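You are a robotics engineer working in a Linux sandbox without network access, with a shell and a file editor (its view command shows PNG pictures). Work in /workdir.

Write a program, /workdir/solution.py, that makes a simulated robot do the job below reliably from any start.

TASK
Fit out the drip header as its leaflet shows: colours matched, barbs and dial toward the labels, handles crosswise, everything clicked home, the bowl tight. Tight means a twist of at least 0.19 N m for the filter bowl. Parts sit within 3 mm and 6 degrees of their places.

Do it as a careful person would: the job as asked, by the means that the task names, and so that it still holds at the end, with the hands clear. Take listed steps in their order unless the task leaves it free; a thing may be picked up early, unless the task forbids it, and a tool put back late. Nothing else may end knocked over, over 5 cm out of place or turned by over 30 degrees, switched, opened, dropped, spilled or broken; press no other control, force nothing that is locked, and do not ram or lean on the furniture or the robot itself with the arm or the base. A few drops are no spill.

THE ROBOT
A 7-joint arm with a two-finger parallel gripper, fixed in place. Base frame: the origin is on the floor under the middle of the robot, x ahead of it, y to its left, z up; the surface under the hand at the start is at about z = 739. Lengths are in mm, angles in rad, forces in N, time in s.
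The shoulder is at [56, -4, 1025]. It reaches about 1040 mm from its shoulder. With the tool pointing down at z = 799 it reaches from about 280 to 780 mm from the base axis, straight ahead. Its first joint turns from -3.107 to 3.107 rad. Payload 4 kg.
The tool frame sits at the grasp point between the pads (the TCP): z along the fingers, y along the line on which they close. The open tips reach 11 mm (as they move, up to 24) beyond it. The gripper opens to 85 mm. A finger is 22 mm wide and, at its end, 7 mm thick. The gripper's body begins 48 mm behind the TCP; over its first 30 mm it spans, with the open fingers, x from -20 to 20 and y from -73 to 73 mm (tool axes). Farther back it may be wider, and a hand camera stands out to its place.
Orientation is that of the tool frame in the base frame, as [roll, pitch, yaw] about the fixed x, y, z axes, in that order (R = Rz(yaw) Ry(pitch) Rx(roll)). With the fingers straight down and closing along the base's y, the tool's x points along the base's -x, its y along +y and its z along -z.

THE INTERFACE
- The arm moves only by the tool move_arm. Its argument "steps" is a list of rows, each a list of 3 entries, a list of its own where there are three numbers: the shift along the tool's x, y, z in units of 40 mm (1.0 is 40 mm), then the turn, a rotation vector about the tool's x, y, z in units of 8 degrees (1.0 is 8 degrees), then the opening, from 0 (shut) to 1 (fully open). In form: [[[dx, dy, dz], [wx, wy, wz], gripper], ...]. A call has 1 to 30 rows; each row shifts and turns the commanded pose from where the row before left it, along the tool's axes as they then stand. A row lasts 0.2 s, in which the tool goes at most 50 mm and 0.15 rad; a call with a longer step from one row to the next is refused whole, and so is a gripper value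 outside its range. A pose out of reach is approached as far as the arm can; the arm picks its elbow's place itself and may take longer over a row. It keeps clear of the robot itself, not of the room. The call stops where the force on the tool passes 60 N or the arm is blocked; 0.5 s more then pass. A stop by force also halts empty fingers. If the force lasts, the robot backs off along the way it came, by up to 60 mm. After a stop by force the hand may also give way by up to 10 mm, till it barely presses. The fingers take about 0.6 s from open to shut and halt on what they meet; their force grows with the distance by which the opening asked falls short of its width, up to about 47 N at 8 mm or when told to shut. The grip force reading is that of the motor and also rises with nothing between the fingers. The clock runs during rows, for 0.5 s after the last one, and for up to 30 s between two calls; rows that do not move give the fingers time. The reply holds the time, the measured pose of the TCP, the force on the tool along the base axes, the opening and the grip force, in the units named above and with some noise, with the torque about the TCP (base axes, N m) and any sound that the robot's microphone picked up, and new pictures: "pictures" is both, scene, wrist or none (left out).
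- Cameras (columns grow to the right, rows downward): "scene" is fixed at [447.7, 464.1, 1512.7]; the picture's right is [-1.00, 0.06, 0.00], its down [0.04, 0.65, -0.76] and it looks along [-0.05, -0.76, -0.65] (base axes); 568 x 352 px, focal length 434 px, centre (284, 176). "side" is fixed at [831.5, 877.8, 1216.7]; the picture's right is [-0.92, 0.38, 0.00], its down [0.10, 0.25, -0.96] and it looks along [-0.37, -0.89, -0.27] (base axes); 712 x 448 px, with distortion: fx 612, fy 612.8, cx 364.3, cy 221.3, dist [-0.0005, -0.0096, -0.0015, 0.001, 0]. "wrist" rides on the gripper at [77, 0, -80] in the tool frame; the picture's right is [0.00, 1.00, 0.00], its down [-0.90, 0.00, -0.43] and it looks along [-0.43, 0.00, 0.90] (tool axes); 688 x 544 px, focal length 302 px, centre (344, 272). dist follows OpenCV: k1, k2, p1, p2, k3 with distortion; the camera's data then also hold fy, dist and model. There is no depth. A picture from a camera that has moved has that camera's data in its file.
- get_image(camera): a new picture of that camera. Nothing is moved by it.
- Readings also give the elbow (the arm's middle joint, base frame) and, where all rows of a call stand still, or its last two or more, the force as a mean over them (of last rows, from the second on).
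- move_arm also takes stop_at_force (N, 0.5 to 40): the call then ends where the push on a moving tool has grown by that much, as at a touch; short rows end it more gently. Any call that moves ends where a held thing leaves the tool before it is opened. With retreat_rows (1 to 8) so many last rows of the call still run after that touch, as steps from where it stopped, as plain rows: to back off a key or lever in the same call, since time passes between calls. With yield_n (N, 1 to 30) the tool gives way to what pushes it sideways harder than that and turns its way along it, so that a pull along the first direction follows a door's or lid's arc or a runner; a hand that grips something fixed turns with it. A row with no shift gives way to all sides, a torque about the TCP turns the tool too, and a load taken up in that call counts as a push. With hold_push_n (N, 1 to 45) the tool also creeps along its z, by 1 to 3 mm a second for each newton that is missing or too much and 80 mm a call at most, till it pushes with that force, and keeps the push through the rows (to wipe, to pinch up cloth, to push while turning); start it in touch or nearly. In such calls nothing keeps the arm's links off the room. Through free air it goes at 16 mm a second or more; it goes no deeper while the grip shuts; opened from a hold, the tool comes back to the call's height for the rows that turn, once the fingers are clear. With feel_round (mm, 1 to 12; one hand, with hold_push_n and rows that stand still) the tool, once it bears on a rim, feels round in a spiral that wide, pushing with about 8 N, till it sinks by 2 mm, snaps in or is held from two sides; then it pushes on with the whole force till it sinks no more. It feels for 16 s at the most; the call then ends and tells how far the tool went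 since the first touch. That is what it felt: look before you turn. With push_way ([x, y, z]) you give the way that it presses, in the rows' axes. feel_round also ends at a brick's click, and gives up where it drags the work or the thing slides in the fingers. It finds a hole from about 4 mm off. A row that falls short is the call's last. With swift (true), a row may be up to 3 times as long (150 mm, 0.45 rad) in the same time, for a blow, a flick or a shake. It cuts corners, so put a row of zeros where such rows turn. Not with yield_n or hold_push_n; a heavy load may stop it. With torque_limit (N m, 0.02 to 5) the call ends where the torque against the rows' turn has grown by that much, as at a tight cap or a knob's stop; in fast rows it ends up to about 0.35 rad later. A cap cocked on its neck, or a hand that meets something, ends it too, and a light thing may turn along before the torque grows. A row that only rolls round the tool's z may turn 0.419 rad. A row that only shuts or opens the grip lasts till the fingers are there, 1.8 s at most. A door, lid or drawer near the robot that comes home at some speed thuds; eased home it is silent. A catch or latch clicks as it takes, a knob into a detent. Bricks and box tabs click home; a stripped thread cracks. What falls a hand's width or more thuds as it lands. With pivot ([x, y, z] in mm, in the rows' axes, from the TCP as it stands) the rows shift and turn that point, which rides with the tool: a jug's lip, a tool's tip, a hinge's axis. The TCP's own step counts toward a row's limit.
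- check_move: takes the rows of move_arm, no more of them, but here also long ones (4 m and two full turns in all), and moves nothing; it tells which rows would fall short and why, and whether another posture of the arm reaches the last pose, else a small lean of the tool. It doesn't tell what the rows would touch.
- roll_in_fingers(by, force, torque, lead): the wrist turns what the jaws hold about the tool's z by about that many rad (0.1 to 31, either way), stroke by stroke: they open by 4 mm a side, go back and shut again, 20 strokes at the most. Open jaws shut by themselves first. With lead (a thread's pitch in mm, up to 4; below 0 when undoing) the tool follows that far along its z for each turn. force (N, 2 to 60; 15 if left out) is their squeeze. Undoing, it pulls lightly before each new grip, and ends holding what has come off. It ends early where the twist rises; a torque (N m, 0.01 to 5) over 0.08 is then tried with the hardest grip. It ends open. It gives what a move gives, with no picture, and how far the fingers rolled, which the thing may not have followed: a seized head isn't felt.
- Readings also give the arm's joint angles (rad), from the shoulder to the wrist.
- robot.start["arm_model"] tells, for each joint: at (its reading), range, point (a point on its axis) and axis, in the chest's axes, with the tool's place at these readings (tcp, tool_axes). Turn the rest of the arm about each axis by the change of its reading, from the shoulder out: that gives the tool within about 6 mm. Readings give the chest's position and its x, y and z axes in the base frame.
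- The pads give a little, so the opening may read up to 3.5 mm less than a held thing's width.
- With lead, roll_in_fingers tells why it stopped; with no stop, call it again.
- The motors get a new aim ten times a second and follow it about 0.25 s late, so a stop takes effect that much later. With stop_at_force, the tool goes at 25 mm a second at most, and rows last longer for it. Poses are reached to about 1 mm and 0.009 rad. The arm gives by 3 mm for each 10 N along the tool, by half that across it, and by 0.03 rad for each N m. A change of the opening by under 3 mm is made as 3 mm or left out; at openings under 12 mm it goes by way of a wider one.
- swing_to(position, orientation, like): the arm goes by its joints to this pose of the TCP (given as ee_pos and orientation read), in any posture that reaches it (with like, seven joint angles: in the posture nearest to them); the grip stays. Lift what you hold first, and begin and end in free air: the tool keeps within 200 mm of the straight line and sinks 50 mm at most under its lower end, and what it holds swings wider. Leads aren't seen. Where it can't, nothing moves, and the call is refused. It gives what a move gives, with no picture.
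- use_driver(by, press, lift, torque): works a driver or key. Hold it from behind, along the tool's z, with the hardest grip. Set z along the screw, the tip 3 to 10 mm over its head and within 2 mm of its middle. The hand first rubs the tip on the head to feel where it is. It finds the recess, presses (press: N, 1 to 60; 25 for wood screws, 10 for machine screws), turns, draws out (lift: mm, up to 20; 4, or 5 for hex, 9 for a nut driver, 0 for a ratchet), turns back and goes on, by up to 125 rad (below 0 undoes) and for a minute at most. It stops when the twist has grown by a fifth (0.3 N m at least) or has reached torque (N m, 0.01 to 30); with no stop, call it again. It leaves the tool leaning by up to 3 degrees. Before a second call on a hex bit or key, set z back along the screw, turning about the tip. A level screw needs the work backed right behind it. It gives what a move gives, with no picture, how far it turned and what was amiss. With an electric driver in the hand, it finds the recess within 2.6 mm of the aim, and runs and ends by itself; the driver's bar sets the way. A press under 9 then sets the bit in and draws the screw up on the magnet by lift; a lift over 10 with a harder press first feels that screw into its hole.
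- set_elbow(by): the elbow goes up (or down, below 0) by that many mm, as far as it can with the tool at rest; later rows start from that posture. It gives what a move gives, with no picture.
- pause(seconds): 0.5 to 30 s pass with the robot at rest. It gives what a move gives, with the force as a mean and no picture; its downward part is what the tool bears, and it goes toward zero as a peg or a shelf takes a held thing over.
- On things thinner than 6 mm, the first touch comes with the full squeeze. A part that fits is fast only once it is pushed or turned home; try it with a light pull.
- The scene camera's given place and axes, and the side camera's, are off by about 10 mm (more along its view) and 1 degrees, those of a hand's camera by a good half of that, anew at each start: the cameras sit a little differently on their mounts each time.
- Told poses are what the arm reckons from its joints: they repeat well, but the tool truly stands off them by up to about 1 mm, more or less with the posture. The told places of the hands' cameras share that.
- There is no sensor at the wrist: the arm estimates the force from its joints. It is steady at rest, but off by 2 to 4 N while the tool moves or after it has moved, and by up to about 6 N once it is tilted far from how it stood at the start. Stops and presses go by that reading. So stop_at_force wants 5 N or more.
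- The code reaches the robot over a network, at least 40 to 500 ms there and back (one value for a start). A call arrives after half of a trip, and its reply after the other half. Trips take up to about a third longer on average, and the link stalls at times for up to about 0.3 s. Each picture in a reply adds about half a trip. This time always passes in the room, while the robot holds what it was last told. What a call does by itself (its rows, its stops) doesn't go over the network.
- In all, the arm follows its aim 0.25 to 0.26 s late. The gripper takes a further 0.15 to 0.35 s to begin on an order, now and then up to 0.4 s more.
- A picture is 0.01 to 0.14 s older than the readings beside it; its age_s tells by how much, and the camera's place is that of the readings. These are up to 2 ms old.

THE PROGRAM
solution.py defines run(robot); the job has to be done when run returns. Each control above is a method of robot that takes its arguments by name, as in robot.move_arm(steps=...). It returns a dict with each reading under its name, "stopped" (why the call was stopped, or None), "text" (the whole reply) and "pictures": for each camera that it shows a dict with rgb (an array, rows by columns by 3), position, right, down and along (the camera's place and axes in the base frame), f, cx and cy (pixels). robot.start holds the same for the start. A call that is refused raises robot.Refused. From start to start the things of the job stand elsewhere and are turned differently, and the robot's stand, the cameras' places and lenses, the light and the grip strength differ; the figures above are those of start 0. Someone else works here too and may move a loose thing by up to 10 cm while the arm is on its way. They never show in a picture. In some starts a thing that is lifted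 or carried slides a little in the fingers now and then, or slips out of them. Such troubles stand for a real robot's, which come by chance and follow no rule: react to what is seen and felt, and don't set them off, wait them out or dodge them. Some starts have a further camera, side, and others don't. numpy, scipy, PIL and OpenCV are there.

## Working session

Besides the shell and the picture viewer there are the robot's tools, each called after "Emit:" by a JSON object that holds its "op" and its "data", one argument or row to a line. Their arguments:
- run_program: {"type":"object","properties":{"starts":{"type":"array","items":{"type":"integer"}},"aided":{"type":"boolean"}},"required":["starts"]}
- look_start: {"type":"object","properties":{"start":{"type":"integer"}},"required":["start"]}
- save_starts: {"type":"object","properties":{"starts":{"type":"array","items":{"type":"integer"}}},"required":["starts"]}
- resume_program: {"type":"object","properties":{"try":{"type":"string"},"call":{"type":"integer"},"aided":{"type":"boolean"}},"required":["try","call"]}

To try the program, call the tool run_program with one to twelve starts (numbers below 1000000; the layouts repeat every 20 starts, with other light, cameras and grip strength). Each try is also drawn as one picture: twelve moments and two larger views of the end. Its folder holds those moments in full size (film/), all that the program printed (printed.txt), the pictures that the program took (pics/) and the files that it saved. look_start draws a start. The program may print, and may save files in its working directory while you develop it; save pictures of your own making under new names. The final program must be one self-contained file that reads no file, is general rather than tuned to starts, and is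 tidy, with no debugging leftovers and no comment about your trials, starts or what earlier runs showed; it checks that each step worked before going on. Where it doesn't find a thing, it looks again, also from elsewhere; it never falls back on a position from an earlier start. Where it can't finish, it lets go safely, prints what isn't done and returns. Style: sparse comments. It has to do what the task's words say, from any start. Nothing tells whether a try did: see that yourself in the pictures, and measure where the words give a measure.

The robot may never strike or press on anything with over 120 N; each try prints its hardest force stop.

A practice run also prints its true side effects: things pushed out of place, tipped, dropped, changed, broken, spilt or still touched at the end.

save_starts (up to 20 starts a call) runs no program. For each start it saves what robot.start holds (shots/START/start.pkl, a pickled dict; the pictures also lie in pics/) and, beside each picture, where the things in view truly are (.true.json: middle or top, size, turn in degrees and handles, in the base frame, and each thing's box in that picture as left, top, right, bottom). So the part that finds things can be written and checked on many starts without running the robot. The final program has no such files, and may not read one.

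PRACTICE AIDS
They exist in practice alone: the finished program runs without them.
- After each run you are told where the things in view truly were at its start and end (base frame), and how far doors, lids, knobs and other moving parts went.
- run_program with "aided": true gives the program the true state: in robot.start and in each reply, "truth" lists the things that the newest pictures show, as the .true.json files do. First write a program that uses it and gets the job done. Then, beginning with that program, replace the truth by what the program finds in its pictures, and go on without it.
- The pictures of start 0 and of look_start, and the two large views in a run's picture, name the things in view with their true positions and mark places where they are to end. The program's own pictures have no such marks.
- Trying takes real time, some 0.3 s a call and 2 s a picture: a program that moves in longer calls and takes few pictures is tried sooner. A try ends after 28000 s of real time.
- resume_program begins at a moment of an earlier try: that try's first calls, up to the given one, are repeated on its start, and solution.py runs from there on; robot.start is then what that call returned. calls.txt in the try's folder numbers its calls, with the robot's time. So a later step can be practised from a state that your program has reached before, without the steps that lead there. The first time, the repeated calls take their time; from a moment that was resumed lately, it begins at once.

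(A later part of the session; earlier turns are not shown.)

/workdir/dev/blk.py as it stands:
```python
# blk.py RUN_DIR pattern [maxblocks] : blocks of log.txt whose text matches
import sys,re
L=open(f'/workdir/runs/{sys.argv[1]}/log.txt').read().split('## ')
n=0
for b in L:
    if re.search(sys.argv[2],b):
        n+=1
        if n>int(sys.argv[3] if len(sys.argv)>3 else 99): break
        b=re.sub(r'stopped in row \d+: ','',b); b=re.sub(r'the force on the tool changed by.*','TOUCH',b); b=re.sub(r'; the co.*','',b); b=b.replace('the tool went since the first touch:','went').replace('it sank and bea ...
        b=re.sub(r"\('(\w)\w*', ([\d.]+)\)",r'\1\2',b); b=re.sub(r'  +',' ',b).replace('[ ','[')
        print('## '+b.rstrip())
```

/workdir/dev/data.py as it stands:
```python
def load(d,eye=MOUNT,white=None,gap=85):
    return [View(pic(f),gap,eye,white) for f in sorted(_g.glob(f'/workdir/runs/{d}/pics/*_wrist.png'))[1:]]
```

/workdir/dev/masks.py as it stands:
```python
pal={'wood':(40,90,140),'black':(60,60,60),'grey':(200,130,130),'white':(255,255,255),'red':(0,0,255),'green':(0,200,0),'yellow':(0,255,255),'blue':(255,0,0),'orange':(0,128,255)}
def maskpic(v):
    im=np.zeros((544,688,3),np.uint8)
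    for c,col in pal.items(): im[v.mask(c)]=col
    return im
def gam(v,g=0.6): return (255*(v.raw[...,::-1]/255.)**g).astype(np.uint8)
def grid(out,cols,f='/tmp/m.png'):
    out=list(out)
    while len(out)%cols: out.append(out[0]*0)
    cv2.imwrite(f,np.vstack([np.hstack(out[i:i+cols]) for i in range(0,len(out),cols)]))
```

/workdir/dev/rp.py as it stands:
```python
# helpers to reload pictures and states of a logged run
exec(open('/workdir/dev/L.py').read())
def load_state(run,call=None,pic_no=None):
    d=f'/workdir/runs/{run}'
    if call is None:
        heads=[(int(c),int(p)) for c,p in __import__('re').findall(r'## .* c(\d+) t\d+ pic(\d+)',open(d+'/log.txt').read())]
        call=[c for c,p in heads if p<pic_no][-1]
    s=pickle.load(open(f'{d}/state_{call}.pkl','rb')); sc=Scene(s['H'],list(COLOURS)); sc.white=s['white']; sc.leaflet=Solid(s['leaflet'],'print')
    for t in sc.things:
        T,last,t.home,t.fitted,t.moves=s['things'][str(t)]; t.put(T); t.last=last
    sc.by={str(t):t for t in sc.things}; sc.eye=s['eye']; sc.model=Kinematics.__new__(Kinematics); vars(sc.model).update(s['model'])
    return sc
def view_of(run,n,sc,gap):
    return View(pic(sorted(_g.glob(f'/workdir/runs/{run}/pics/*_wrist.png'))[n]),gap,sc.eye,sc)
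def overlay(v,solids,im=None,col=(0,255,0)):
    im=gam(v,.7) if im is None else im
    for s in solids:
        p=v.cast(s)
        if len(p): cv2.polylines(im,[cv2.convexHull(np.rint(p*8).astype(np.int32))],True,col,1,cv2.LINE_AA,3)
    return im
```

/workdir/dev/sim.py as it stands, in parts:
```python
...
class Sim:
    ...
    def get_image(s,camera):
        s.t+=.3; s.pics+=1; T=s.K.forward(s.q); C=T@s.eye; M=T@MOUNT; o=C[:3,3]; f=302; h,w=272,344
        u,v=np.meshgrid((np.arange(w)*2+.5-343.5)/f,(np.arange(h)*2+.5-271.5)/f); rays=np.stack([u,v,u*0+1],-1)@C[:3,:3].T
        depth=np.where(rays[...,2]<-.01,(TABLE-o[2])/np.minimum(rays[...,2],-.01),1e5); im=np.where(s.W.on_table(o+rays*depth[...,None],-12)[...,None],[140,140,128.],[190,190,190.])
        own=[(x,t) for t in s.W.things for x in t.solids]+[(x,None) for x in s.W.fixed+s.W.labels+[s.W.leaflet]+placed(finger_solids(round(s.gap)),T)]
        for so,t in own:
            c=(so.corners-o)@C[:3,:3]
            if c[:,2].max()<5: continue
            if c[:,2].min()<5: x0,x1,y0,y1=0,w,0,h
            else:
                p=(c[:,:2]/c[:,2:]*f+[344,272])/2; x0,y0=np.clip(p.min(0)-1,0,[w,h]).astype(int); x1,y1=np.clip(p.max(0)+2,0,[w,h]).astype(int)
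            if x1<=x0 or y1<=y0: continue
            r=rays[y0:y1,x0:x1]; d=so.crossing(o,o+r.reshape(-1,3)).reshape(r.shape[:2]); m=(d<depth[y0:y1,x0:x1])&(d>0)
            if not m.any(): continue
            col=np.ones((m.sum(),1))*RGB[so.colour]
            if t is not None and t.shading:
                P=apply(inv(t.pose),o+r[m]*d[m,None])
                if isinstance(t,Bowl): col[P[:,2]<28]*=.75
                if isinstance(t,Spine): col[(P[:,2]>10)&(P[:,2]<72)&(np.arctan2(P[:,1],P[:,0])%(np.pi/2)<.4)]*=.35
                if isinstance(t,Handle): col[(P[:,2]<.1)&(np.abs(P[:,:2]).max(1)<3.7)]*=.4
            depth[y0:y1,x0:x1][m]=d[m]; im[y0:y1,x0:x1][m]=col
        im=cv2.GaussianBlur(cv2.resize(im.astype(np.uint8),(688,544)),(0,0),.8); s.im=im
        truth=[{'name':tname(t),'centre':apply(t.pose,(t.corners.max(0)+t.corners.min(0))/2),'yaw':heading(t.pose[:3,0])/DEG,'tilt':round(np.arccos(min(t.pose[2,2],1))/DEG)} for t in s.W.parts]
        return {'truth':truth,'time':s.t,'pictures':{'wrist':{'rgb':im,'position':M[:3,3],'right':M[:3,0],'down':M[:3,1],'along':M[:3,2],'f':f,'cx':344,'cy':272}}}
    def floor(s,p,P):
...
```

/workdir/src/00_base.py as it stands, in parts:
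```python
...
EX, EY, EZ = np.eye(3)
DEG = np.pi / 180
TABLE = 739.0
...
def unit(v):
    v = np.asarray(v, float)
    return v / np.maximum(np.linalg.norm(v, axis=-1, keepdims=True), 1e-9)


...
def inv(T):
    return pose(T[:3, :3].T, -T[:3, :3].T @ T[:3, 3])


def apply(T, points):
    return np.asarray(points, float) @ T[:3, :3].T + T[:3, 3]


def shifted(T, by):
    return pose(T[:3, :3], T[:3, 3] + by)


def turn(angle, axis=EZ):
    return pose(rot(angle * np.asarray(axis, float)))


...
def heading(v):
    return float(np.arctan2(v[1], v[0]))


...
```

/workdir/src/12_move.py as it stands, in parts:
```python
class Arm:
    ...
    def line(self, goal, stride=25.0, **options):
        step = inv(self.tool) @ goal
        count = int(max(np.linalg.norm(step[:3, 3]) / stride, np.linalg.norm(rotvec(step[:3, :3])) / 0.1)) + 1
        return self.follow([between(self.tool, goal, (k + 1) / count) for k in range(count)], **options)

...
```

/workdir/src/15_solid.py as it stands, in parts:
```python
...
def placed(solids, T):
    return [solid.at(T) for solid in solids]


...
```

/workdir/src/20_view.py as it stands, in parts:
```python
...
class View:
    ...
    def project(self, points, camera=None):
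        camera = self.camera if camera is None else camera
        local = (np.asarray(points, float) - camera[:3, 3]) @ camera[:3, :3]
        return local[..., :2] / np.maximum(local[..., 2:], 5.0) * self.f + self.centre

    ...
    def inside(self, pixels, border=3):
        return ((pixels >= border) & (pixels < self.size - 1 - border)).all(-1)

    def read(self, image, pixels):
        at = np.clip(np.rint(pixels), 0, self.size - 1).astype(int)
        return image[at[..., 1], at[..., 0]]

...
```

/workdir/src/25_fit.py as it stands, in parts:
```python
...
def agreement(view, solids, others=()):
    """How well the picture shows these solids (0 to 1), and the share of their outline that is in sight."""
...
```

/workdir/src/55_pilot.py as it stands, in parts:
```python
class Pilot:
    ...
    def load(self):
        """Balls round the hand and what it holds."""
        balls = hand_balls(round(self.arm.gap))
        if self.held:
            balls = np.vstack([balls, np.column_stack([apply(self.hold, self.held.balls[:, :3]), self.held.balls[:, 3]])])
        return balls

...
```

```bash
cd /workdir && python3 dev/blk.py 011_start22 '^green (cartridge|handle)' | cut -c1-190 | head -64
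```

```text
## green cartridge c21 t49 pic9 cpu27
 plan green cartridge F1.6 0/0 w14 tcp[0. 0. 46.4] open32 up1.00 cpu0.5
 hover pic10 moved [-0.3 1.2 -0. ] apart 1.2 score 0.78 [err [-0.8 0.4 -0. ] true [568.6 -225.5 16.2] yaw -121 tilt 0] 
 down pic11 moved [-0.1 0.1 -0. ] apart 0.1 score 0.69 [err [-0.8 0.5 -0. ] true [568.6 -225.5 16.2] yaw -121 tilt 0] 
 picked gap 14.0 ref 0.56 off [-0.2 -0.1 -0.7] [-0. -0.1 0. ]
 c33 t93 foot [267.5 -12.3 103.7] F [4. 2. -1.] gap 0.0 stopped: the held thing left the tool
 TROUBLE <run_path>.Trouble: the arm stopped on its way: the held thing left the tool
## green cartridge c63 t133 pic18 cpu30
 plan green cartridge none up0.01 cpu0.4
 plan green cartridge none up0.01 cpu0.4
 plan green cartridge none up0.01 cpu0.5
 TROUBLE <run_path>.Trouble: there is no way to take hold of the green cartridge @ ['new', 'advance']
## green cartridge c63 t133 pic18 cpu31
 update pic19 green cartridge found [err [-0.4 -1.1 -0. ] true [200.2 -94.4 7.2] yaw 112 tilt 90]
 plan green cartridge none up-0.01 cpu0.4
 plan green cartridge none up-0.01 cpu0.4
 plan green cartridge none up-0.01 cpu0.4
 TROUBLE <run_path>.Trouble: there is no way to take hold of the green cartridge @ ['new', 'advance']
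## green cartridge c65 t137 pic19 cpu32
 update pic20 green cartridge found [err [-0.2 -1. -0. ] true [200.2 -94.4 7.2] yaw 112 tilt 90]
 plan green cartridge none up-0.02 cpu0.4
 plan green cartridge none up-0.02 cpu0.3
 plan green cartridge none up-0.02 cpu0.3
 TROUBLE <run_path>.Trouble: there is no way to take hold of the green cartridge @ ['new', 'advance']
## green cartridge c67 t140 pic20 cpu33
 update pic21 green cartridge found [err [-0.4 -1. -0. ] true [200.2 -94.4 7.2] yaw 112 tilt 90]
 plan green cartridge none up-0.01 cpu0.2
 plan green cartridge none up-0.01 cpu0.3
 plan green cartridge none up-0.01 cpu0.2
 TROUBLE <run_path>.Trouble: there is no way to take hold of the green cartridge @ ['new', 'advance']
## green cartridge c69 t142 pic21 cpu34
 update pic22 green cartridge found [err [-0.2 -1.1 -0. ] true [200.2 -94.4 7.2] yaw 112 tilt 90]
 plan green cartridge none up-0.02 cpu0.3
 plan green cartridge none up-0.02 cpu0.3
 plan green cartridge none up-0.02 cpu0.2
 TROUBLE <run_path>.Trouble: there is no way to take hold of the green cartridge @ ['new', 'advance']
## green handle c212 t390 pic50 cpu45
 plan green handle F1.6 0/0 w16 tcp[0. 0. 28.9] open34 up1.00 cpu0.2
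 hover pic51 moved [-0.4 -0.4 -0. ] apart 0.5 score 0.82 [err [-0.6 0.3 0.4] true [382.6 -182.2 8.2] yaw 86 tilt 0] 
 down pic52 moved [-0.1 0. -0. ] apart 0.3 score 0.66 [err [-0.7 0.3 0.4] true [382.6 -182.2 8.2] yaw 86 tilt 0] 
 picked gap 15.5 ref 0.63 off [-1.5 -0.5 -0.1] [-0. 2. 0.7]
 hold pic54 score -0.04 n16 diff [1. 0.6 -3.7] [0.1 -2.7 -2. ] apart 4.8 [err [5.2 -0.1 -46.2] true [190.4 0.3 216.2] yaw 2 tilt 2]
 c233 t422 s8 foot [196.2 0. 112.5] F [-1. -0. 0.] gap 12.5 TOUCH
 in foot 112.4
 c234 t423 h20 foot [196.2 0.2 112.4] F [-5. 5. 20.] gap 12.0 
 c235 t425 h30 foot [196.1 0.3 112.4] F [-7. 7. 29.] gap 12.0 
 c236 t427 h40 foot [196.2 0.5 112.3] F [-9. 10. 40.] gap 12.0 
 c237 t430 foot [196.4 1.3 112.7] F [-0. -1. -0.] gap 34.0 heard: thud
 measure pic56 -0.17 [196.1 0.5 112.4] rv[0. -0. -177.1] [err [211.4 -152. 112.8] true [-15.3 152.5 8.2] yaw -12 tilt 180]
 measure pic57 0.00 [196.2 0.4 105. ] rv[-0. 0. -177.4] [err [211.4 -152.1 105.4] true [-15.3 152.5 8.2] yaw -12 tilt 180]
 measure pic58 0.00 [196.2 0.5 106.4] rv[0. -0. -177.4] [err [211.4 -152. 106.7] true [-15.3 152.5 8.2] yaw -12 tilt 180]
 TROUBLE <run_path>.Trouble: the green handle is not in its seat @ ['new', 'advance', 'new', 'inspect']
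## green handle c274 t505 pic64 cpu49
 update pic65 green handle found [err [0.3 -0.2 0.5] true [-15.3 152.5 8.2] yaw -12 tilt 180]
 plan green handle none up-1.00 cpu0.2
 TROUBLE <run_path>.Trouble: there is no way to take hold of the green handle @ ['new', 'advance']
## green handle c276 t510 pic65 cpu50
 update pic66 green handle found [err [0.1 -0.4 0.5] true [-15.3 152.5 8.2] yaw -12 tilt 180]
 plan green handle none up-1.00 cpu0.2
 TROUBLE <run_path>.Trouble: there is no way to take hold of the green handle @ ['new', 'advance']
## green handle c278 t513 pic66 cpu50
 update pic67 green handle found [err [-0.1 -0.3 0.5] true [-15.3 152.5 8.2] yaw -12 tilt 180]
 plan green handle none up-1.00 cpu0.3
 TROUBLE <run_path>.Trouble: there is no way to take hold of the green handle @ ['new', 'advance']
```

```bash
cd /workdir && grep -h -A12 '^## .*cartridge' runs/011_start*/log.txt | grep -o 'tilt 1[0-9][0-9]' | sort | uniq -c; python3 dev/blk.py 011_start32 '^blue cartridge' | grep -E 'plan|measure|hold|update' | cut -c1-170; cat dev/L.py; cat > /tmp/a.py <<'E'
import glob,cv2,numpy as np
def P(s,n): return cv2.imread(sorted(glob.glob(f'/workdir/runs/011_start{s}/pics/*_wrist.png'))[n])
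out=[]
for s,n in ((5,81),(5,82),(5,83),(5,86),(13,33),(13,37)):
    im=P(s,n)[150:450,194:494]; im=(255*(im/255.)**.7).astype(np.uint8); im=cv2.resize(im,None,fx=1.5,fy=1.5,interpolation=cv2.INTER_CUBIC); cv2.putText(im,f'{s} {n}',(4,14),0,.5,(0,255,255)); out.append(im)
cv2.imwrite('/tmp/m.png',np.vstack([np.hstack(out[:3]),np.hstack(out[3:])]))
E
python3 /tmp/a.py
```

```text
      2 tilt 179
      3 tilt 180
 plan blue cartridge F1.6 0/0 w14 tcp[0. 0. 46.4] open32 up1.00 cpu0.9
 update pic19 blue handle apart 42 up 1.0>1.0 [err [0.3 -1.3 0.5] true [506. 130.4 8.2] yaw -18 tilt 0]
 update pic19 blue cartridge found [err [0.1 -1.6 -0. ] true [563.2 37.5 7.2] yaw 162 tilt 90]
 plan blue cartridge s7.1 8/8 w14 tcp[-0.1 22.5 13. ] open32 up0.00 cpu0.2
 hold pic23 score 0.85 n1 diff [-0.6 0.1 1.4] [-0.1 -0.8 0. ] apart 1.7 SLID 1.7 [err [0.2 0.1 -1.5] true [399.7 -209.9 57.2] yaw 52 tilt 88]
 plan blue cartridge s6.0 37/52 w14 tcp[-0.1 21.2 34. ] open32 up0.00 cpu0.3
 hold pic27 score 0.74 n1 diff [0.4 0.1 -0.5] [-0. 0.1 0. ] apart 0.7 [err [-0.1 -0.5 -0.1] true [399.7 -209.9 65.2] yaw -41 tilt 2]
 plan blue cartridge F1.6 0/0 w14 tcp[0. 0. 46.4] open32 up1.00 cpu0.8
 hold pic31 score 0.79 n1 diff [0.3 -0.1 -0.4] [0. 1.1 0.1] apart 0.7 [err [0.3 -1.7 -0.7] true [323.3 1.9 125.2] yaw -10 tilt 0]
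 measure pic33 0.94 [324.2 1.9 60.4] rv[0. -0. -88.] [err [0.9 -0.1 1.1] true [323.3 1.9 75.2] yaw -9 tilt 7]
import glob as _g, json, pickle, sys, time, os
exec(''.join(open(f).read() for f in sorted(_g.glob('/workdir/src/*.py'))))
np.set_printoptions(precision=2, suppress=True, linewidth=190)
def pic(p):
    d=json.load(open(p.replace('.png','.json'))); d['rgb']=cv2.imread(p)[...,::-1].copy(); return d
exec(open('/workdir/dev/masks.py').read())
```

View /tmp/m.png

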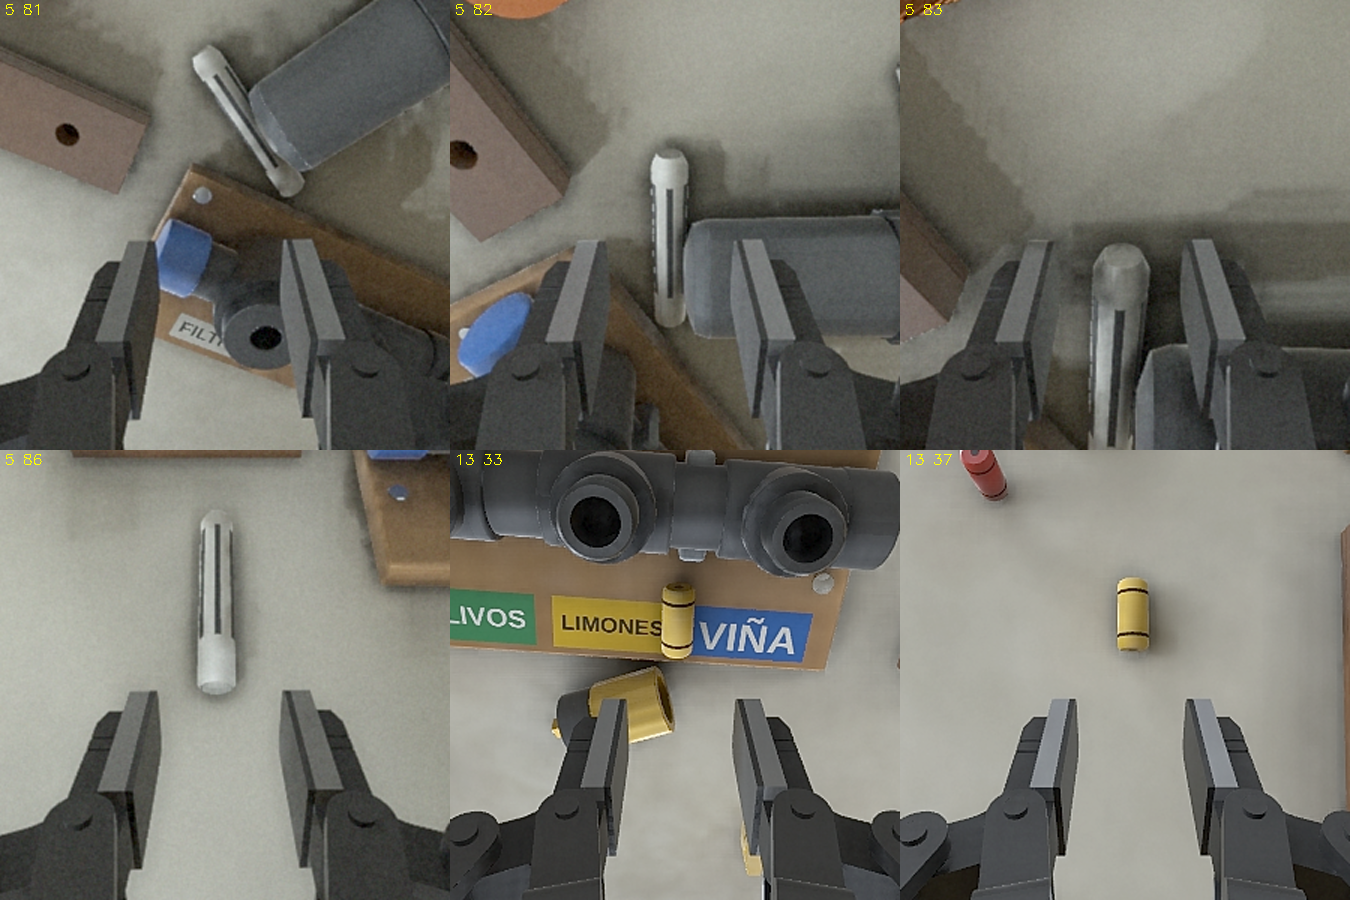

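```bash
cd /workdir && python3 dev/blk.py 011_start22 '^spine' | grep -E 'plan|measure|hold|update|hover|down|TROUBLE' | cut -c1-190; grep -h LOOK runs/009_start*/log.txt | grep -i spine | cut -c1-250 | head -12; python3 - <<'E'
import pickle
d=pickle.load(open('/workdir/dev/drop_0.pkl','rb')); print(type(d), d if not isinstance(d,dict) else {k:v for k,v in list(d.items())[:3]})
E
```

```text
 plan spine F0.4 0/0 w15 tcp[0. 0. 53.6] open33 up1.00 cpu0.7
 hover pic84 moved [0.2 -0. 0. ] apart 0.2 score 0.68 [err [0.7 -0.3 0.1] true [-224.7 -120.3 52.2] yaw 29 tilt 0] 
 down pic85 moved [0.1 -0.3 -0. ] apart 0.3 score 0.15 [err [0.8 -0.6 0.1] true [-224.7 -120.3 52.2] yaw 29 tilt 0] 
 hold pic87 score -0.36 n16 diff [0.6 -0.2 2.5] [-0.1 -2.5 0.2] apart 3.7 SLID 27.6 [err [-0.4 -2.3 -15. ] true [0.2 2.6 154.2] yaw -0 tilt 0]
 measure pic89 -0.10 [-4.4 18.4 31.7] rv[0. 0. 103.9] [err [7.4 -20.2 33.5] true [-11.8 38.6 44.2] yaw 24 tilt 157]
 measure pic90 0.08 [-4.4 16.2 25.8] rv[-0. -0. 105.3] [err [7.4 -22.5 27.6] true [-11.8 38.6 44.2] yaw 24 tilt 157]
 measure pic91 -0.15 [-5.2 17. 25.8] rv[-0. -0. 105.1] [err [6.6 -21.7 27.6] true [-11.8 38.6 44.2] yaw 24 tilt 157]
 TROUBLE <run_path>.Trouble: the spine is not in its seat @ ['new', 'advance', 'new', 'inspect']
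 update pic92 spine found [err [2.5 -17.3 16.8] true [-11.8 38.6 44.2] yaw 24 tilt 157]
 plan spine F1.0 0/0 w15 tcp[0. 0. 86.4] open33 up1.00 cpu0.8
 hover pic93 moved [-113.4 -0.3 -53.3] apart 187.7 score 0.93 [err [-111. -17.6 -36.6] true [-11.8 38.6 44.2] yaw 24 tilt 157] REPLAN
 plan spine none up-0.00 cpu0.4
 plan spine s5.3 15/75 w15 tcp[0. 21.9 51.9] open33 up-0.00 cpu0.3
 hover pic94 moved [-0.1 -0.2 -0.8] apart 1.7 score 0.87 [err [1.1 -0.7 -1.5] true [-118.6 46.5 27.2] yaw -65 tilt 92] 
 down pic95 moved [0.6 -0.5 0.1] apart 1.6 score 0.82 [err [1.7 -1.2 -1.1] true [-118.6 46.5 27.2] yaw -65 tilt 92] 
 hold pic97 score 0.81 n1 diff [-0.1 0.2 -0.2] [-0.8 -0.6 -0.1] apart 0.7 [err [-0.9 -1.4 -0.7] true [-38.1 -169.9 79.2] yaw 125 tilt 90]
 set down -0.9
 plan spine s5.3 15/75 w15 tcp[0. 21.9 51.9] open33 up-0.00 cpu0.3
 hover pic98 moved [301.7 13.5 -0.2] apart 302.9 score 0.40 [err [190.8 -4.1 -36.7] true [-11.8 38.6 44.2] yaw 24 tilt 157] REPLAN
 plan spine none up-0.01 cpu0.4
 plan spine none up-0.01 cpu0.4
 TROUBLE <run_path>.Trouble: there is no way to take hold of the spine @ ['new', 'advance']
 update pic99 spine found [err [113.8 -370.3 -35.4] true [-11.8 38.6 44.2] yaw 24 tilt 157]
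 plan spine F3.6 60/23 w15 tcp[-0.2 10.2 95.6] open33 up0.13 cpu0.2
 hover pic100 moved [339.3 363.7 13.7] apart 570.5 score 0.58 [err [453.1 -6.5 -21.7] true [-11.8 38.6 44.2] yaw 24 tilt 157] REPLAN
LOOK spine [477.0, 182.0, 746.0] 180.0 90
LOOK spine [477.0, 182.0, 746.0] 180.0 90
LOOK spine [477.0, 182.0, 746.0] 180.0 90
LOOK spine [392.0, -194.0, 747.0] -110.0 90
LOOK spine [392.0, -194.0, 747.0] -110.0 90
LOOK spine [392.0, -194.0, 747.0] -110.0 90
<class 'list'> [('runs/009_start0/pics/023_wrist.png', 'red cartridge', array([  65., -278.,  746.])), ('runs/009_start0/pics/027_wrist.png', 'red cartridge', array([  65., -278.,  746.])), ('runs/009_start0/pics/031_wrist.png', 'red cartridge', array([  65., -278.,  746.])), ('runs/009_start0/pics/055_wrist.png', 'green handle', array([  49., -369.,  747.])), ('runs/009_start0/pics/059_wrist.png', 'green handle', array([  49., -369.,  747.])), ('runs/009_start0/pics/063_wrist.png', 'green handle', array([  49., -369.,  747.]))]
```

```bash
cd /workdir && cat dev/why.py dev/ev.py dev/ds.py; cat shots/0/pics/*wrist.true.json | head -c 900
```

```text
# why.py start 'part name' : plan-only diagnosis with all earlier parts fitted
exec(open('/workdir/dev/sim.py').read().split("if __name__")[0])
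def top(P,part,path):
    im=np.full((500,500,3),200,np.uint8); c=part.last
    for so in sorted(P.obstacles(),key=lambda s:s.corners[:,2].max()):
        fill(im,(so.corners[:,:2]-c[:2])*[1.5,-1.5]+250,RGB[so.colour][::-1])
    d=unit((P.model.shoulder-c)[:2]); cv2.line(im,(250,250),tuple((250+d*[200,-200]).astype(int)),(0,0,0))
    return im
ims=[]
for arg in sys.argv[1:]:
    n,name=arg.split(':'); n=int(n)
    r=Sim(n); P=Pilot(r); P.scene,P.eye=load_scene(n)
    for p in P.scene.parts:
        if str(p)==name: part=p; break
        p.put(P.scene.seat(p)); p.fitted=True
    print('==',arg,'up',round(part.pose[2,2],2),'r',np.hypot(*(part.last-P.model.shoulder)[:2]).round(),'hdr',apply(inv(P.scene.header),part.last),[str(o) for o in P.scene.near(part.last,130,part)])
    solids=P.obstacles(part); rows={}
    for g in grasps(part):
        pk=part.pose@g.tool; k=round(tilt_of(pk)/DEG/7.5)*7.5
        x=[g.cost,float(glancing(pk)),float(strain_at(P.model,pk[None],HOVER)[0])]
        if sum(x)>rows.get(k,(1e9,))[0] : continue
        x+=[float(hand_room(pk,g.width,solids)[0]),100*(not slips_on(g,part)),50*(min(clearance(w,hand_balls(g.width+12),solids) for w in ways_out(pk,HOVER)[1:])<6)]
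        s=sum(min(v,50) for v in x)
        if k not in rows or s<rows[k][0]: rows[k]=(s,x)
    for k in sorted(rows): print('  ',k,np.array(rows[k][1]))
    pl=plan_for(P,part); print('  ->',pl and (round(pl.cost,1),pl.final,round(tilt_of(part.pose@pl.grasp.tool)/DEG),round(tilt_of(pl.place.goal@pl.grasp.tool)/DEG)))
    ims.append(top(P,part,''))
cv2.imwrite('/tmp/m.png',cv2.resize(np.hstack(ims),None,fx=.6,fy=.6,interpolation=cv2.INTER_AREA))
# search evaluation on the survey data
exec(open('/workdir/dev/ds.py').read())
def mk(s,H,vs):
    sc=Scene(H,list(COLOURS))
    for v in vs: v.balance(sc)
    sc.white=np.median([v.white for v in vs],0)
    for v in vs: v.balance(sc)
    L=find_leaflet(vs,H); sc.leaflet=LEAFLET.at(L); return sc
def ev(s):
    H,eye,vs,near,th=get(s)
    sc=mk(s,H,vs); line=[]; t0=time.process_time()
    for p in sc.things:
        p.score,T=sc.search(p,vs)
        if p.score>p.least: p.put(T)
    for p in sc.things:
        if p.pose is None: line.append(f'{p} MISSING {p.score:.2f}'); continue
        if p.score<p.least+.1: line.append(f'{p} low {p.score:.2f}')
        if p in sc.racks: continue
        tr=th.get(tname(p)); 
        e=np.linalg.norm(centre(p)-tr['centre']) if tr else -1
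        if e>2.5 or e<0: line.append(f"{p} e{e:.1f} t{round(np.arccos(p.pose[2,2])/DEG)}/{tr and tr['tilt']}")
    pickle.dump((H,eye,sc.white,sc.leaflet.corners,{str(p):(p.pose,) for p in sc.things}),open(f'/workdir/dev/scene_{s}.pkl','wb'))
    print(s,f'{time.process_time()-t0:.0f}s','; '.join(line),flush=True)
if __name__=='__main__':
    for s in (list(map(int,sys.argv[1:])) or S): ev(s)
# dataset access: S = list of starts; get(s) -> (H, eye, views(survey), near views, truth)
exec(open('/workdir/dev/t_scene.py').read().split("if __name__")[0]); exec(open('/workdir/dev/data.py').read())
RUNS={s:'005' for s in (21,22,23,24,27,28,29,30)}
for d in sorted(_g.glob('/workdir/runs/*_start*')):
    if os.path.exists(d+'/survey.txt'): RUNS[int(d.split('start')[-1])]=os.path.basename(d)[:3]
S=[0,5,6,10,13,14]+sorted(RUNS)
def get(s):
    f=f'/workdir/dev/cal_{s}.pkl'
    if s<20:
        pics=pickle.load(open(f'/workdir/runs/004_start{s}/data.pkl','rb'))[1]
        vs=[View(p,gap,MOUNT) for tag,gap,p,T in pics if tag in('survey','calib')]
        vs=[v for i,v in enumerate(vs) if i==0 or np.abs(v.tool-vs[i-1].tool).max()>5]; near=[]
    else:
        vs=load(f'{RUNS[s]}_start{s}'); vs,near=vs[:9],(vs[9:] if s!=21 else [])
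    if not os.path.exists(f): pickle.dump(calibrate(vs,list(COLOURS)),open(f,'wb'))
    H,eye,_=pickle.load(open(f,'rb'))
    for v in vs+near: v.set_eye(eye)
    return H,eye,vs,near,truth(s)
def crop(im,v,p,half=110,size=170):
    c=v.project(p); r=half*v.f/((p-v.origin)@v.camera[:3,2]); k=size/(2*r)
    return cv2.warpAffine(im,np.array([[k,0,size/2-k*c[0]],[0,k,size/2-k*c[1]]]),(size,size),flags=cv2.INTER_CUBIC)
def bestview(vs,p):
    ok=[v for v in vs if v.inside(v.project(p),25) and not v.read(v.hand,v.project(p))]
    return min(ok,key=lambda v:np.linalg.norm(p-v.origin)/(unit(v.origin-p)[2])) if ok else None
{"time_s": 0.0, "things": [{"name": "filter disc pack", "centre": [336.0, -152.0, 771.0], "size": [36.0, 36.0, 64.0], "yaw": -140.0, "tilt": 0, "foot_top_z": [739.0, 803.0], "box": [473, 162, 535, 206]}, {"name": "red flow cartridge", "centre": [237.0, -597.0, 755.0], "size": [14.0, 14.0, 32.0], "yaw": 155.0, "tilt": 0, "foot_top_z": [739.0, 771.0], "box": [51, 64, 90, 86]}, {"name": "green flow cartridge", "centre": [241.0, -787.0, 755.0], "size": [14.0, 14.0, 32.0], "yaw": 57.0, "tilt": 0, "foot_top_z": [739.0, 771.0]}, {"name": "yellow flow cartridge", "centre": [282.0, -332.0, 755.0], "size": [14.0, 14.0, 32.0], "yaw": -163.0, "tilt": 0, "foot_top_z": [739.0, 771.0], "box": [330, 119, 344, 135]}, {"name": "blue flow cartridge", "centre": [405.0, -573.0, 755.0], "size": [14.0, 14.0, 32.0], "yaw": -20.0, "tilt": 0, "foot_top_z": [739.0, 771.0], "box": [129, 227, 155, 246]}, {"name": "f
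```

```bash
cd /workdir && cat > /tmp/a.py <<'E'
exec(open('/workdir/dev/rp.py').read())
rows=[]
def unwrap(v,T):
    d=apply(inv(T),v.origin); a0=heading(d)
    A,Z=np.meshgrid(np.linspace(-1.2,1.2,60),np.arange(-6,98,.25),indexing='ij')
    P=np.stack([7.5*np.cos(A+a0),7.5*np.sin(A+a0),Z],-1); px=v.project(apply(T,P)).astype(np.float32)
    im=cv2.remap(v.raw,px,None,cv2.INTER_CUBIC)[...,::-1].copy(); im=(255*(im/im.max())**.8).astype(np.uint8)
    for z in range(0,93,10): cv2.line(im,((z+6)*4,0),((z+6)*4,5),(0,0,255))
    return cv2.resize(im,None,fx=1.5,fy=1.5)
for run,n,c,yaw in (('011_start5',81,(-46.4,77.9,8.1),61),('011_start5',82,(-46.4,77.9,8.1),61),('011_start5',83,(-46.4,77.9,8.1),61),('011_start5',86,(-140.5,-88.3,7.1),1),('011_start5',87,(-140.5,-88.3,7.1),1),('011_start6',100,(99.1,-54.4,22.8),89),('011_start6',101,(99.1,-54.4,22.8),89)):
    sc=load_state(run,pic_no=n); v=view_of(run,n,sc,33); p=sc.by['spine']
    best=[]
    for k in range(4):
        T=sc.header@turn((yaw+90*k)*DEG)@turn(np.pi/2,EX); T=shifted(T,apply(sc.header,c)-apply(T,(0,0,46)))
        best.append(T)
    k=np.argmax([agreement(v,placed(p.body,T))[0] for T in best[:2]]); print(n,k)
    rows.append(unwrap(v,best[k]))
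ims=[]
for run,n,c in (('011_start13',33,(289.3,-52,22.1)),('011_start13',34,(289.3,-52,22.1)),('011_start13',38,(460.3,-179,7.1)),('011_start13',19,(607,138,16)),('011_start13',20,(607,138,16)),('011_start13',41,(460.3,-181,16))):
    sc=load_state(run,pic_no=n); v=view_of(run,n,sc,33); c=v.project(apply(sc.header,c)).astype(int)
    ims.append(cv2.resize(gam(v,.7)[c[1]-52:c[1]+53,c[0]-52:c[0]+53],(210,210),interpolation=cv2.INTER_CUBIC))
cv2.imwrite('/tmp/m.png',np.hstack([np.vstack(rows),np.vstack([np.hstack(ims[i:i+2]) for i in (0,2,4)])]))
E
OMP_NUM_THREADS=1 python3 /tmp/a.py; grep -n 'tilt 1[78][0-9]' runs/011_start*/log.txt | grep -v 'start5\|start22' | cut -c1-200
```

```text
81 0
82 0
83 0
86 0
87 0
100 0
101 0
runs/011_start6/log.txt:80:  hold pic38 score 0.67 n16 diff [ 0.4  0.  -0.4] [-0.  -0.  -0.1] apart 0.6  [err [-0.  -0.   0.2] true [  70.  -150.4   64.8] yaw -14 tilt 179]
runs/011_start6/log.txt:84:  hover pic39 moved [ 0.  1. -0.] apart 1.0 score 0.87 [err [-0.9  0.4  0.2] true [  71.  -149.4   15.8] yaw -14 tilt 180] 
runs/011_start6/log.txt:85:  down pic40 moved [ 0.7 -0.5  0. ] apart 0.9 score 0.81 [err [-0.2 -0.2  0.2] true [  71.  -149.4   15.8] yaw -14 tilt 180] 
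runs/011_start6/log.txt:87:  hold pic42 score 0.06 n16 diff [ 0.3  0.1 -0.3] [-0.1  0.7  0.1] apart 0.6  [err [0.6 0.2 0.4] true [132.1   0.5 123.8] yaw -30 tilt 179]
runs/011_start6/log.txt:91:  measure pic44 0.92 [132.    0.7  57.2] rv[ 0.   0.  76.4] [err [-0.2  0.1 -0.6] true [132.1   0.5  73.8] yaw -30 tilt 180]/tmp/a.py:7: RuntimeWarning: invalid value encountered in divide
  im=cv2.remap(v.raw,px,None,cv2.INTER_CUBIC)[...,::-1].copy(); im=(255*(im/im.max())**.8).astype(np.uint8)
/tmp/a.py:7: RuntimeWarning: invalid value encountered in cast
  im=cv2.remap(v.raw,px,None,cv2.INTER_CUBIC)[...,::-1].copy(); im=(255*(im/im.max())**.8).astype(np.uint8)
```

View /tmp/m.png

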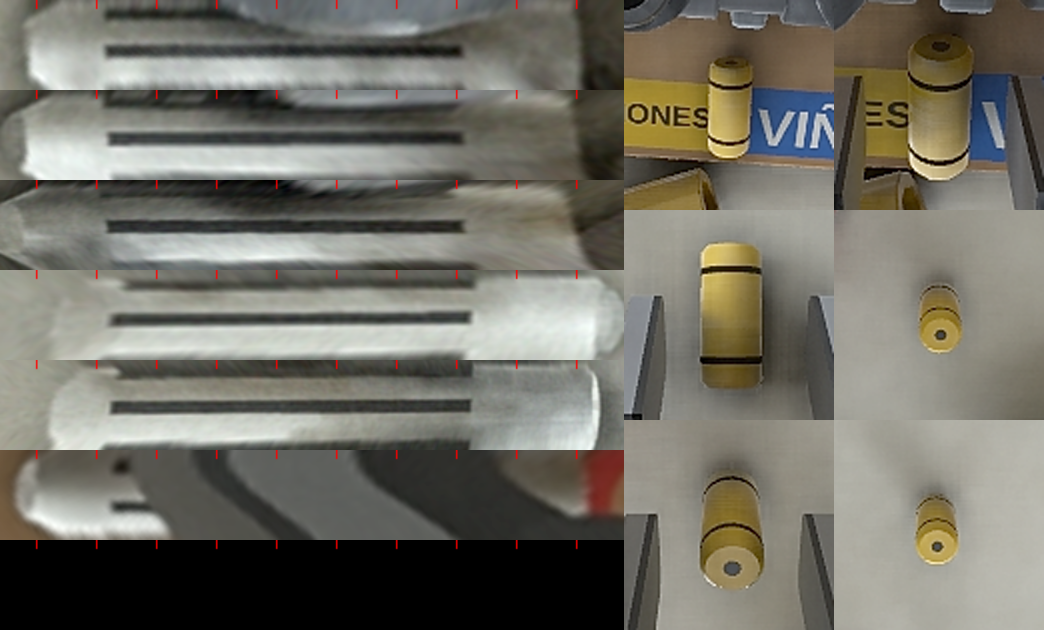

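```bash
cd /workdir && cat > /tmp/a.py <<'E'
exec(open('/workdir/dev/rp.py').read())
ims=[]
for run,ns in (('011_start5',(72,73)),('011_start6',(95,)),('011_start22',(84,))):
  for n in ns:
    sc=load_state(run,pic_no=n); v=view_of(run,n,sc,33); p=sc.by['spine']; c=v.project(apply(p.pose,(0,0,55))).astype(int)
    ims.append(cv2.resize(gam(v,.7)[c[1]-75:c[1]+75,c[0]-50:c[0]+50],(260,390),interpolation=cv2.INTER_CUBIC))
for run in ('011_start5','011_start6','011_start22','011_start0'):
    sc=load_state(run,pic_no=12); p=sc.by['spine']
    vs=[view_of(run,n,sc,85) for n in range(9)]; m=apply(p.pose,p.middle)
    vs=[v for v in vs if v.inside(v.project(m),50) and not v.read(v.hand,v.project(m))]
    v=min(vs,key=lambda v:unit(v.origin-m)[2]*np.linalg.norm(v.origin-m)); c=v.project(m).astype(int)
    ims.append(cv2.resize(gam(v,.7)[c[1]-48:c[1]+48,c[0]-32:c[0]+32],(260,390),interpolation=cv2.INTER_CUBIC))
cv2.imwrite('/tmp/m.png',np.vstack([np.hstack(ims[:4]),np.hstack(ims[4:])]))
E
OMP_NUM_THREADS=1 python3 /tmp/a.py
```

```text
(no output)
```

View /tmp/m.png

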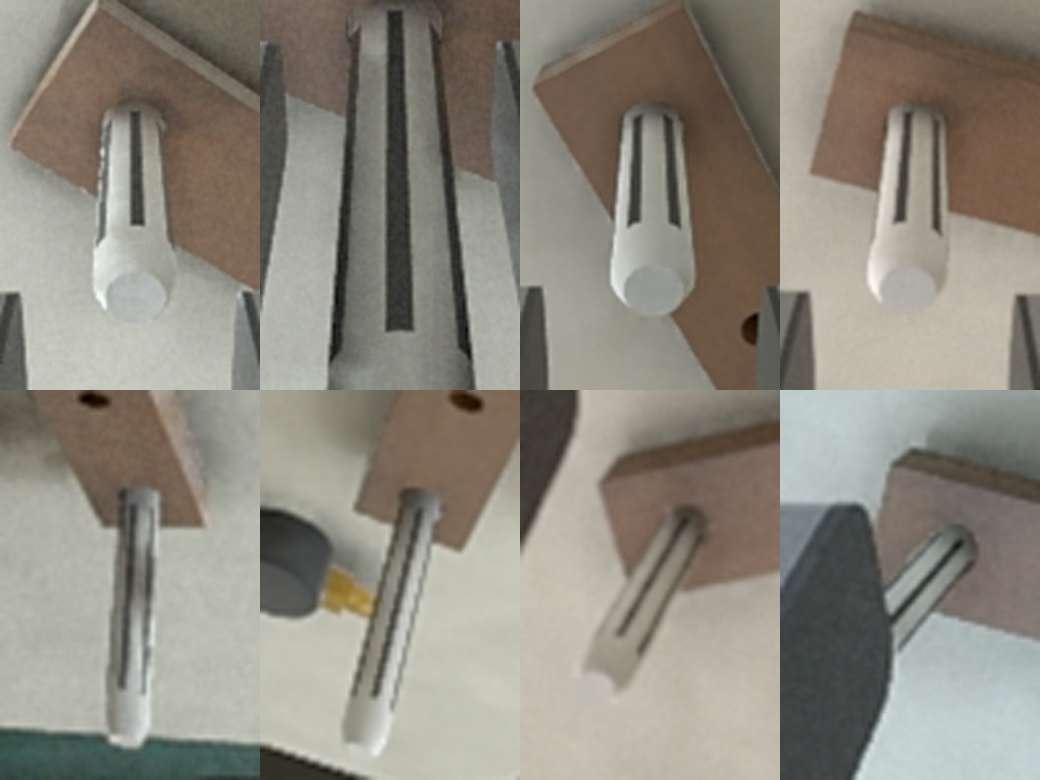

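```bash
cd /workdir && cat > /tmp/a.py <<'E'
exec(open('/workdir/dev/rp.py').read())
ims=[]
for run,n,c in (('011_start6',39,(71,-149.4,16)),('011_start6',40,(71,-149.4,16))):
    sc=load_state(run,pic_no=n); v=view_of(run,n,sc,33); c=v.project(apply(sc.header,c)).astype(int)
    ims.append(cv2.resize(gam(v,.7)[c[1]-52:c[1]+53,c[0]-52:c[0]+53],(300,300),interpolation=cv2.INTER_CUBIC))
best=(0,None)
for run in ('011_start0','011_start5','011_start14','011_start32','011_start22'):
    sc=load_state(run,pic_no=12); L=sc.leaflet.corners
    lo=L[:8][L[:8,2]<TABLE+20]; hi=L[:8][L[:8,2]>TABLE+200]; ex=sc.header[:3,0]
    q=np.array([hi[(hi@ex).argmin()],hi[(hi@ex).argmax()],lo[(lo@ex).argmax()],lo[(lo@ex).argmin()]])
    for n,f in enumerate(sorted(_g.glob(f'/workdir/runs/{run}/pics/*_wrist.png'))):
        d=json.load(open(f.replace('.png','.json'))); R=np.column_stack([d['right'],d['down'],d['along']]); l=(q-d['position'])@R
        if l[:,2].min()<40: continue
        px=l[:,:2]/l[:,2:]*d['f']+[344,272]
        if px.min()<-30 or px[:,0].max()>720 or px[:,1].max()>420: continue
        a=cv2.contourArea(px.astype(np.float32))
        if a>best[0]: best=(a,run,n,sc,q)
a,run,n,sc,q=best; print(a,run,n); v=view_of(run,n,sc,33)
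M=cv2.getPerspectiveTransform(v.project(q).astype(np.float32),np.float32([[0,0],[848,0],[848,600],[0,600]]))
cv2.imwrite('/tmp/m.png',np.hstack([np.vstack(ims),cv2.warpPerspective(v.raw[...,::-1].copy(),M,(848,600),flags=cv2.INTER_CUBIC)]))
E
OMP_NUM_THREADS=1 python3 /tmp/a.py
```

```text
Traceback (most recent call last):
  File "/tmp/a.py", line 18, in <module>
    a,run,n,sc,q=best; print(a,run,n); v=view_of(run,n,sc,33)
    ^^^^^^^^^^^^
ValueError: not enough values to unpack (expected 5, got 2)
```

View /tmp/m.png

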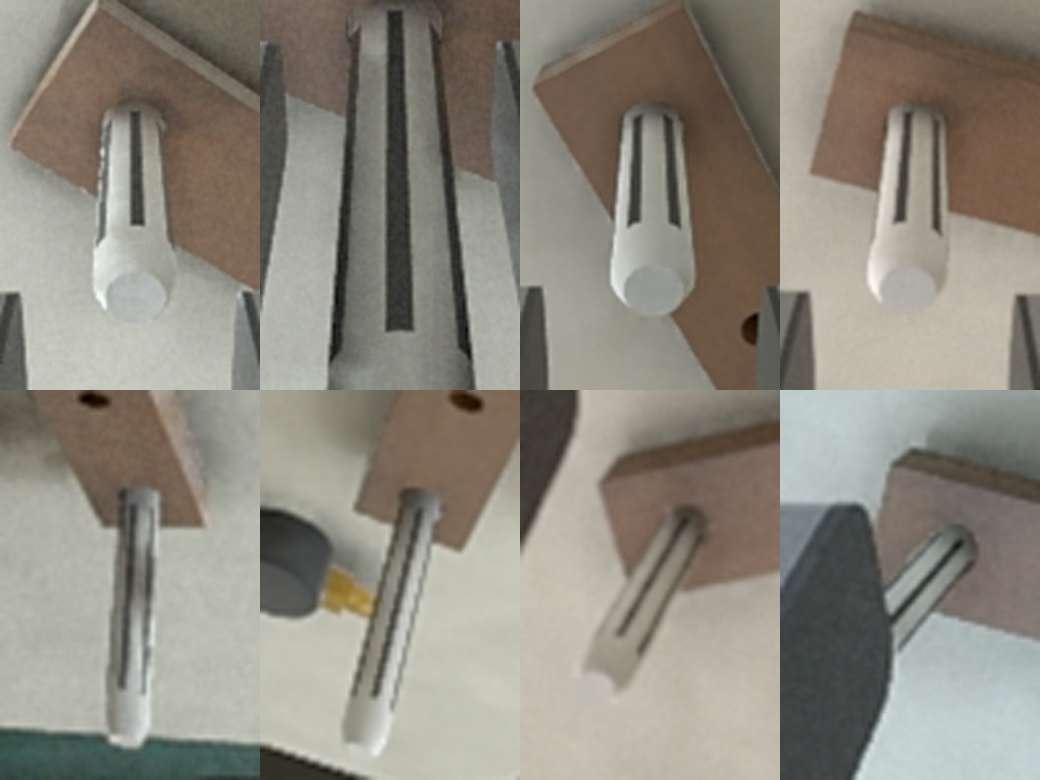

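```bash
cd /workdir && cat > /tmp/a.py <<'E'
exec(open('/workdir/dev/rp.py').read())
ims=[]
for run,n,c in (('011_start6',39,(71,-149.4,16)),('011_start6',40,(71,-149.4,16))):
    sc=load_state(run,pic_no=n); v=view_of(run,n,sc,33); c=v.project(apply(sc.header,c)).astype(int)
    ims.append(cv2.resize(gam(v,.7)[c[1]-52:c[1]+53,c[0]-52:c[0]+53],(300,300),interpolation=cv2.INTER_CUBIC))
acc=np.zeros((600,848,3)); best=np.zeros((600,848))
for run in ('011_start0',):
    sc=load_state(run,pic_no=12); L=sc.leaflet.corners
    lo=L[:8][L[:8,2]<TABLE+20]; hi=L[:8][L[:8,2]>TABLE+200]; ex=sc.header[:3,0]
    q=np.array([hi[(hi@ex).argmin()],hi[(hi@ex).argmax()],lo[(lo@ex).argmax()],lo[(lo@ex).argmin()]])
    u,w=np.meshgrid(np.linspace(0,1,848),np.linspace(0,1,600)); P=q[0]+u[...,None]*(q[1]-q[0])+w[...,None]*(q[3]-q[0]); nrm=unit(np.cross(q[3]-q[0],q[1]-q[0]))
    for n in range(0,60):
        v=view_of(run,n,sc,85); px=v.project(P); d=v.origin-P; r=np.linalg.norm(d,axis=-1)
        sq=np.abs(d@nrm)/r**3*v.inside(px)*~v.read(cv2.dilate(v.hand.astype(np.uint8),np.ones((25,25)))>0,px)*(-(d@v.camera[:3,2])>30)
        m=sq>best*1.3; best[m]=sq[m]; acc[m]=cv2.remap(v.raw,px.astype(np.float32),None,cv2.INTER_CUBIC)[m]
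cv2.imwrite('/tmp/m.png',np.hstack([np.vstack(ims),(255*(acc[...,::-1]/255)**.7).astype(np.uint8)]))
E
OMP_NUM_THREADS=1 python3 /tmp/a.py
```

```text
(no output)
```

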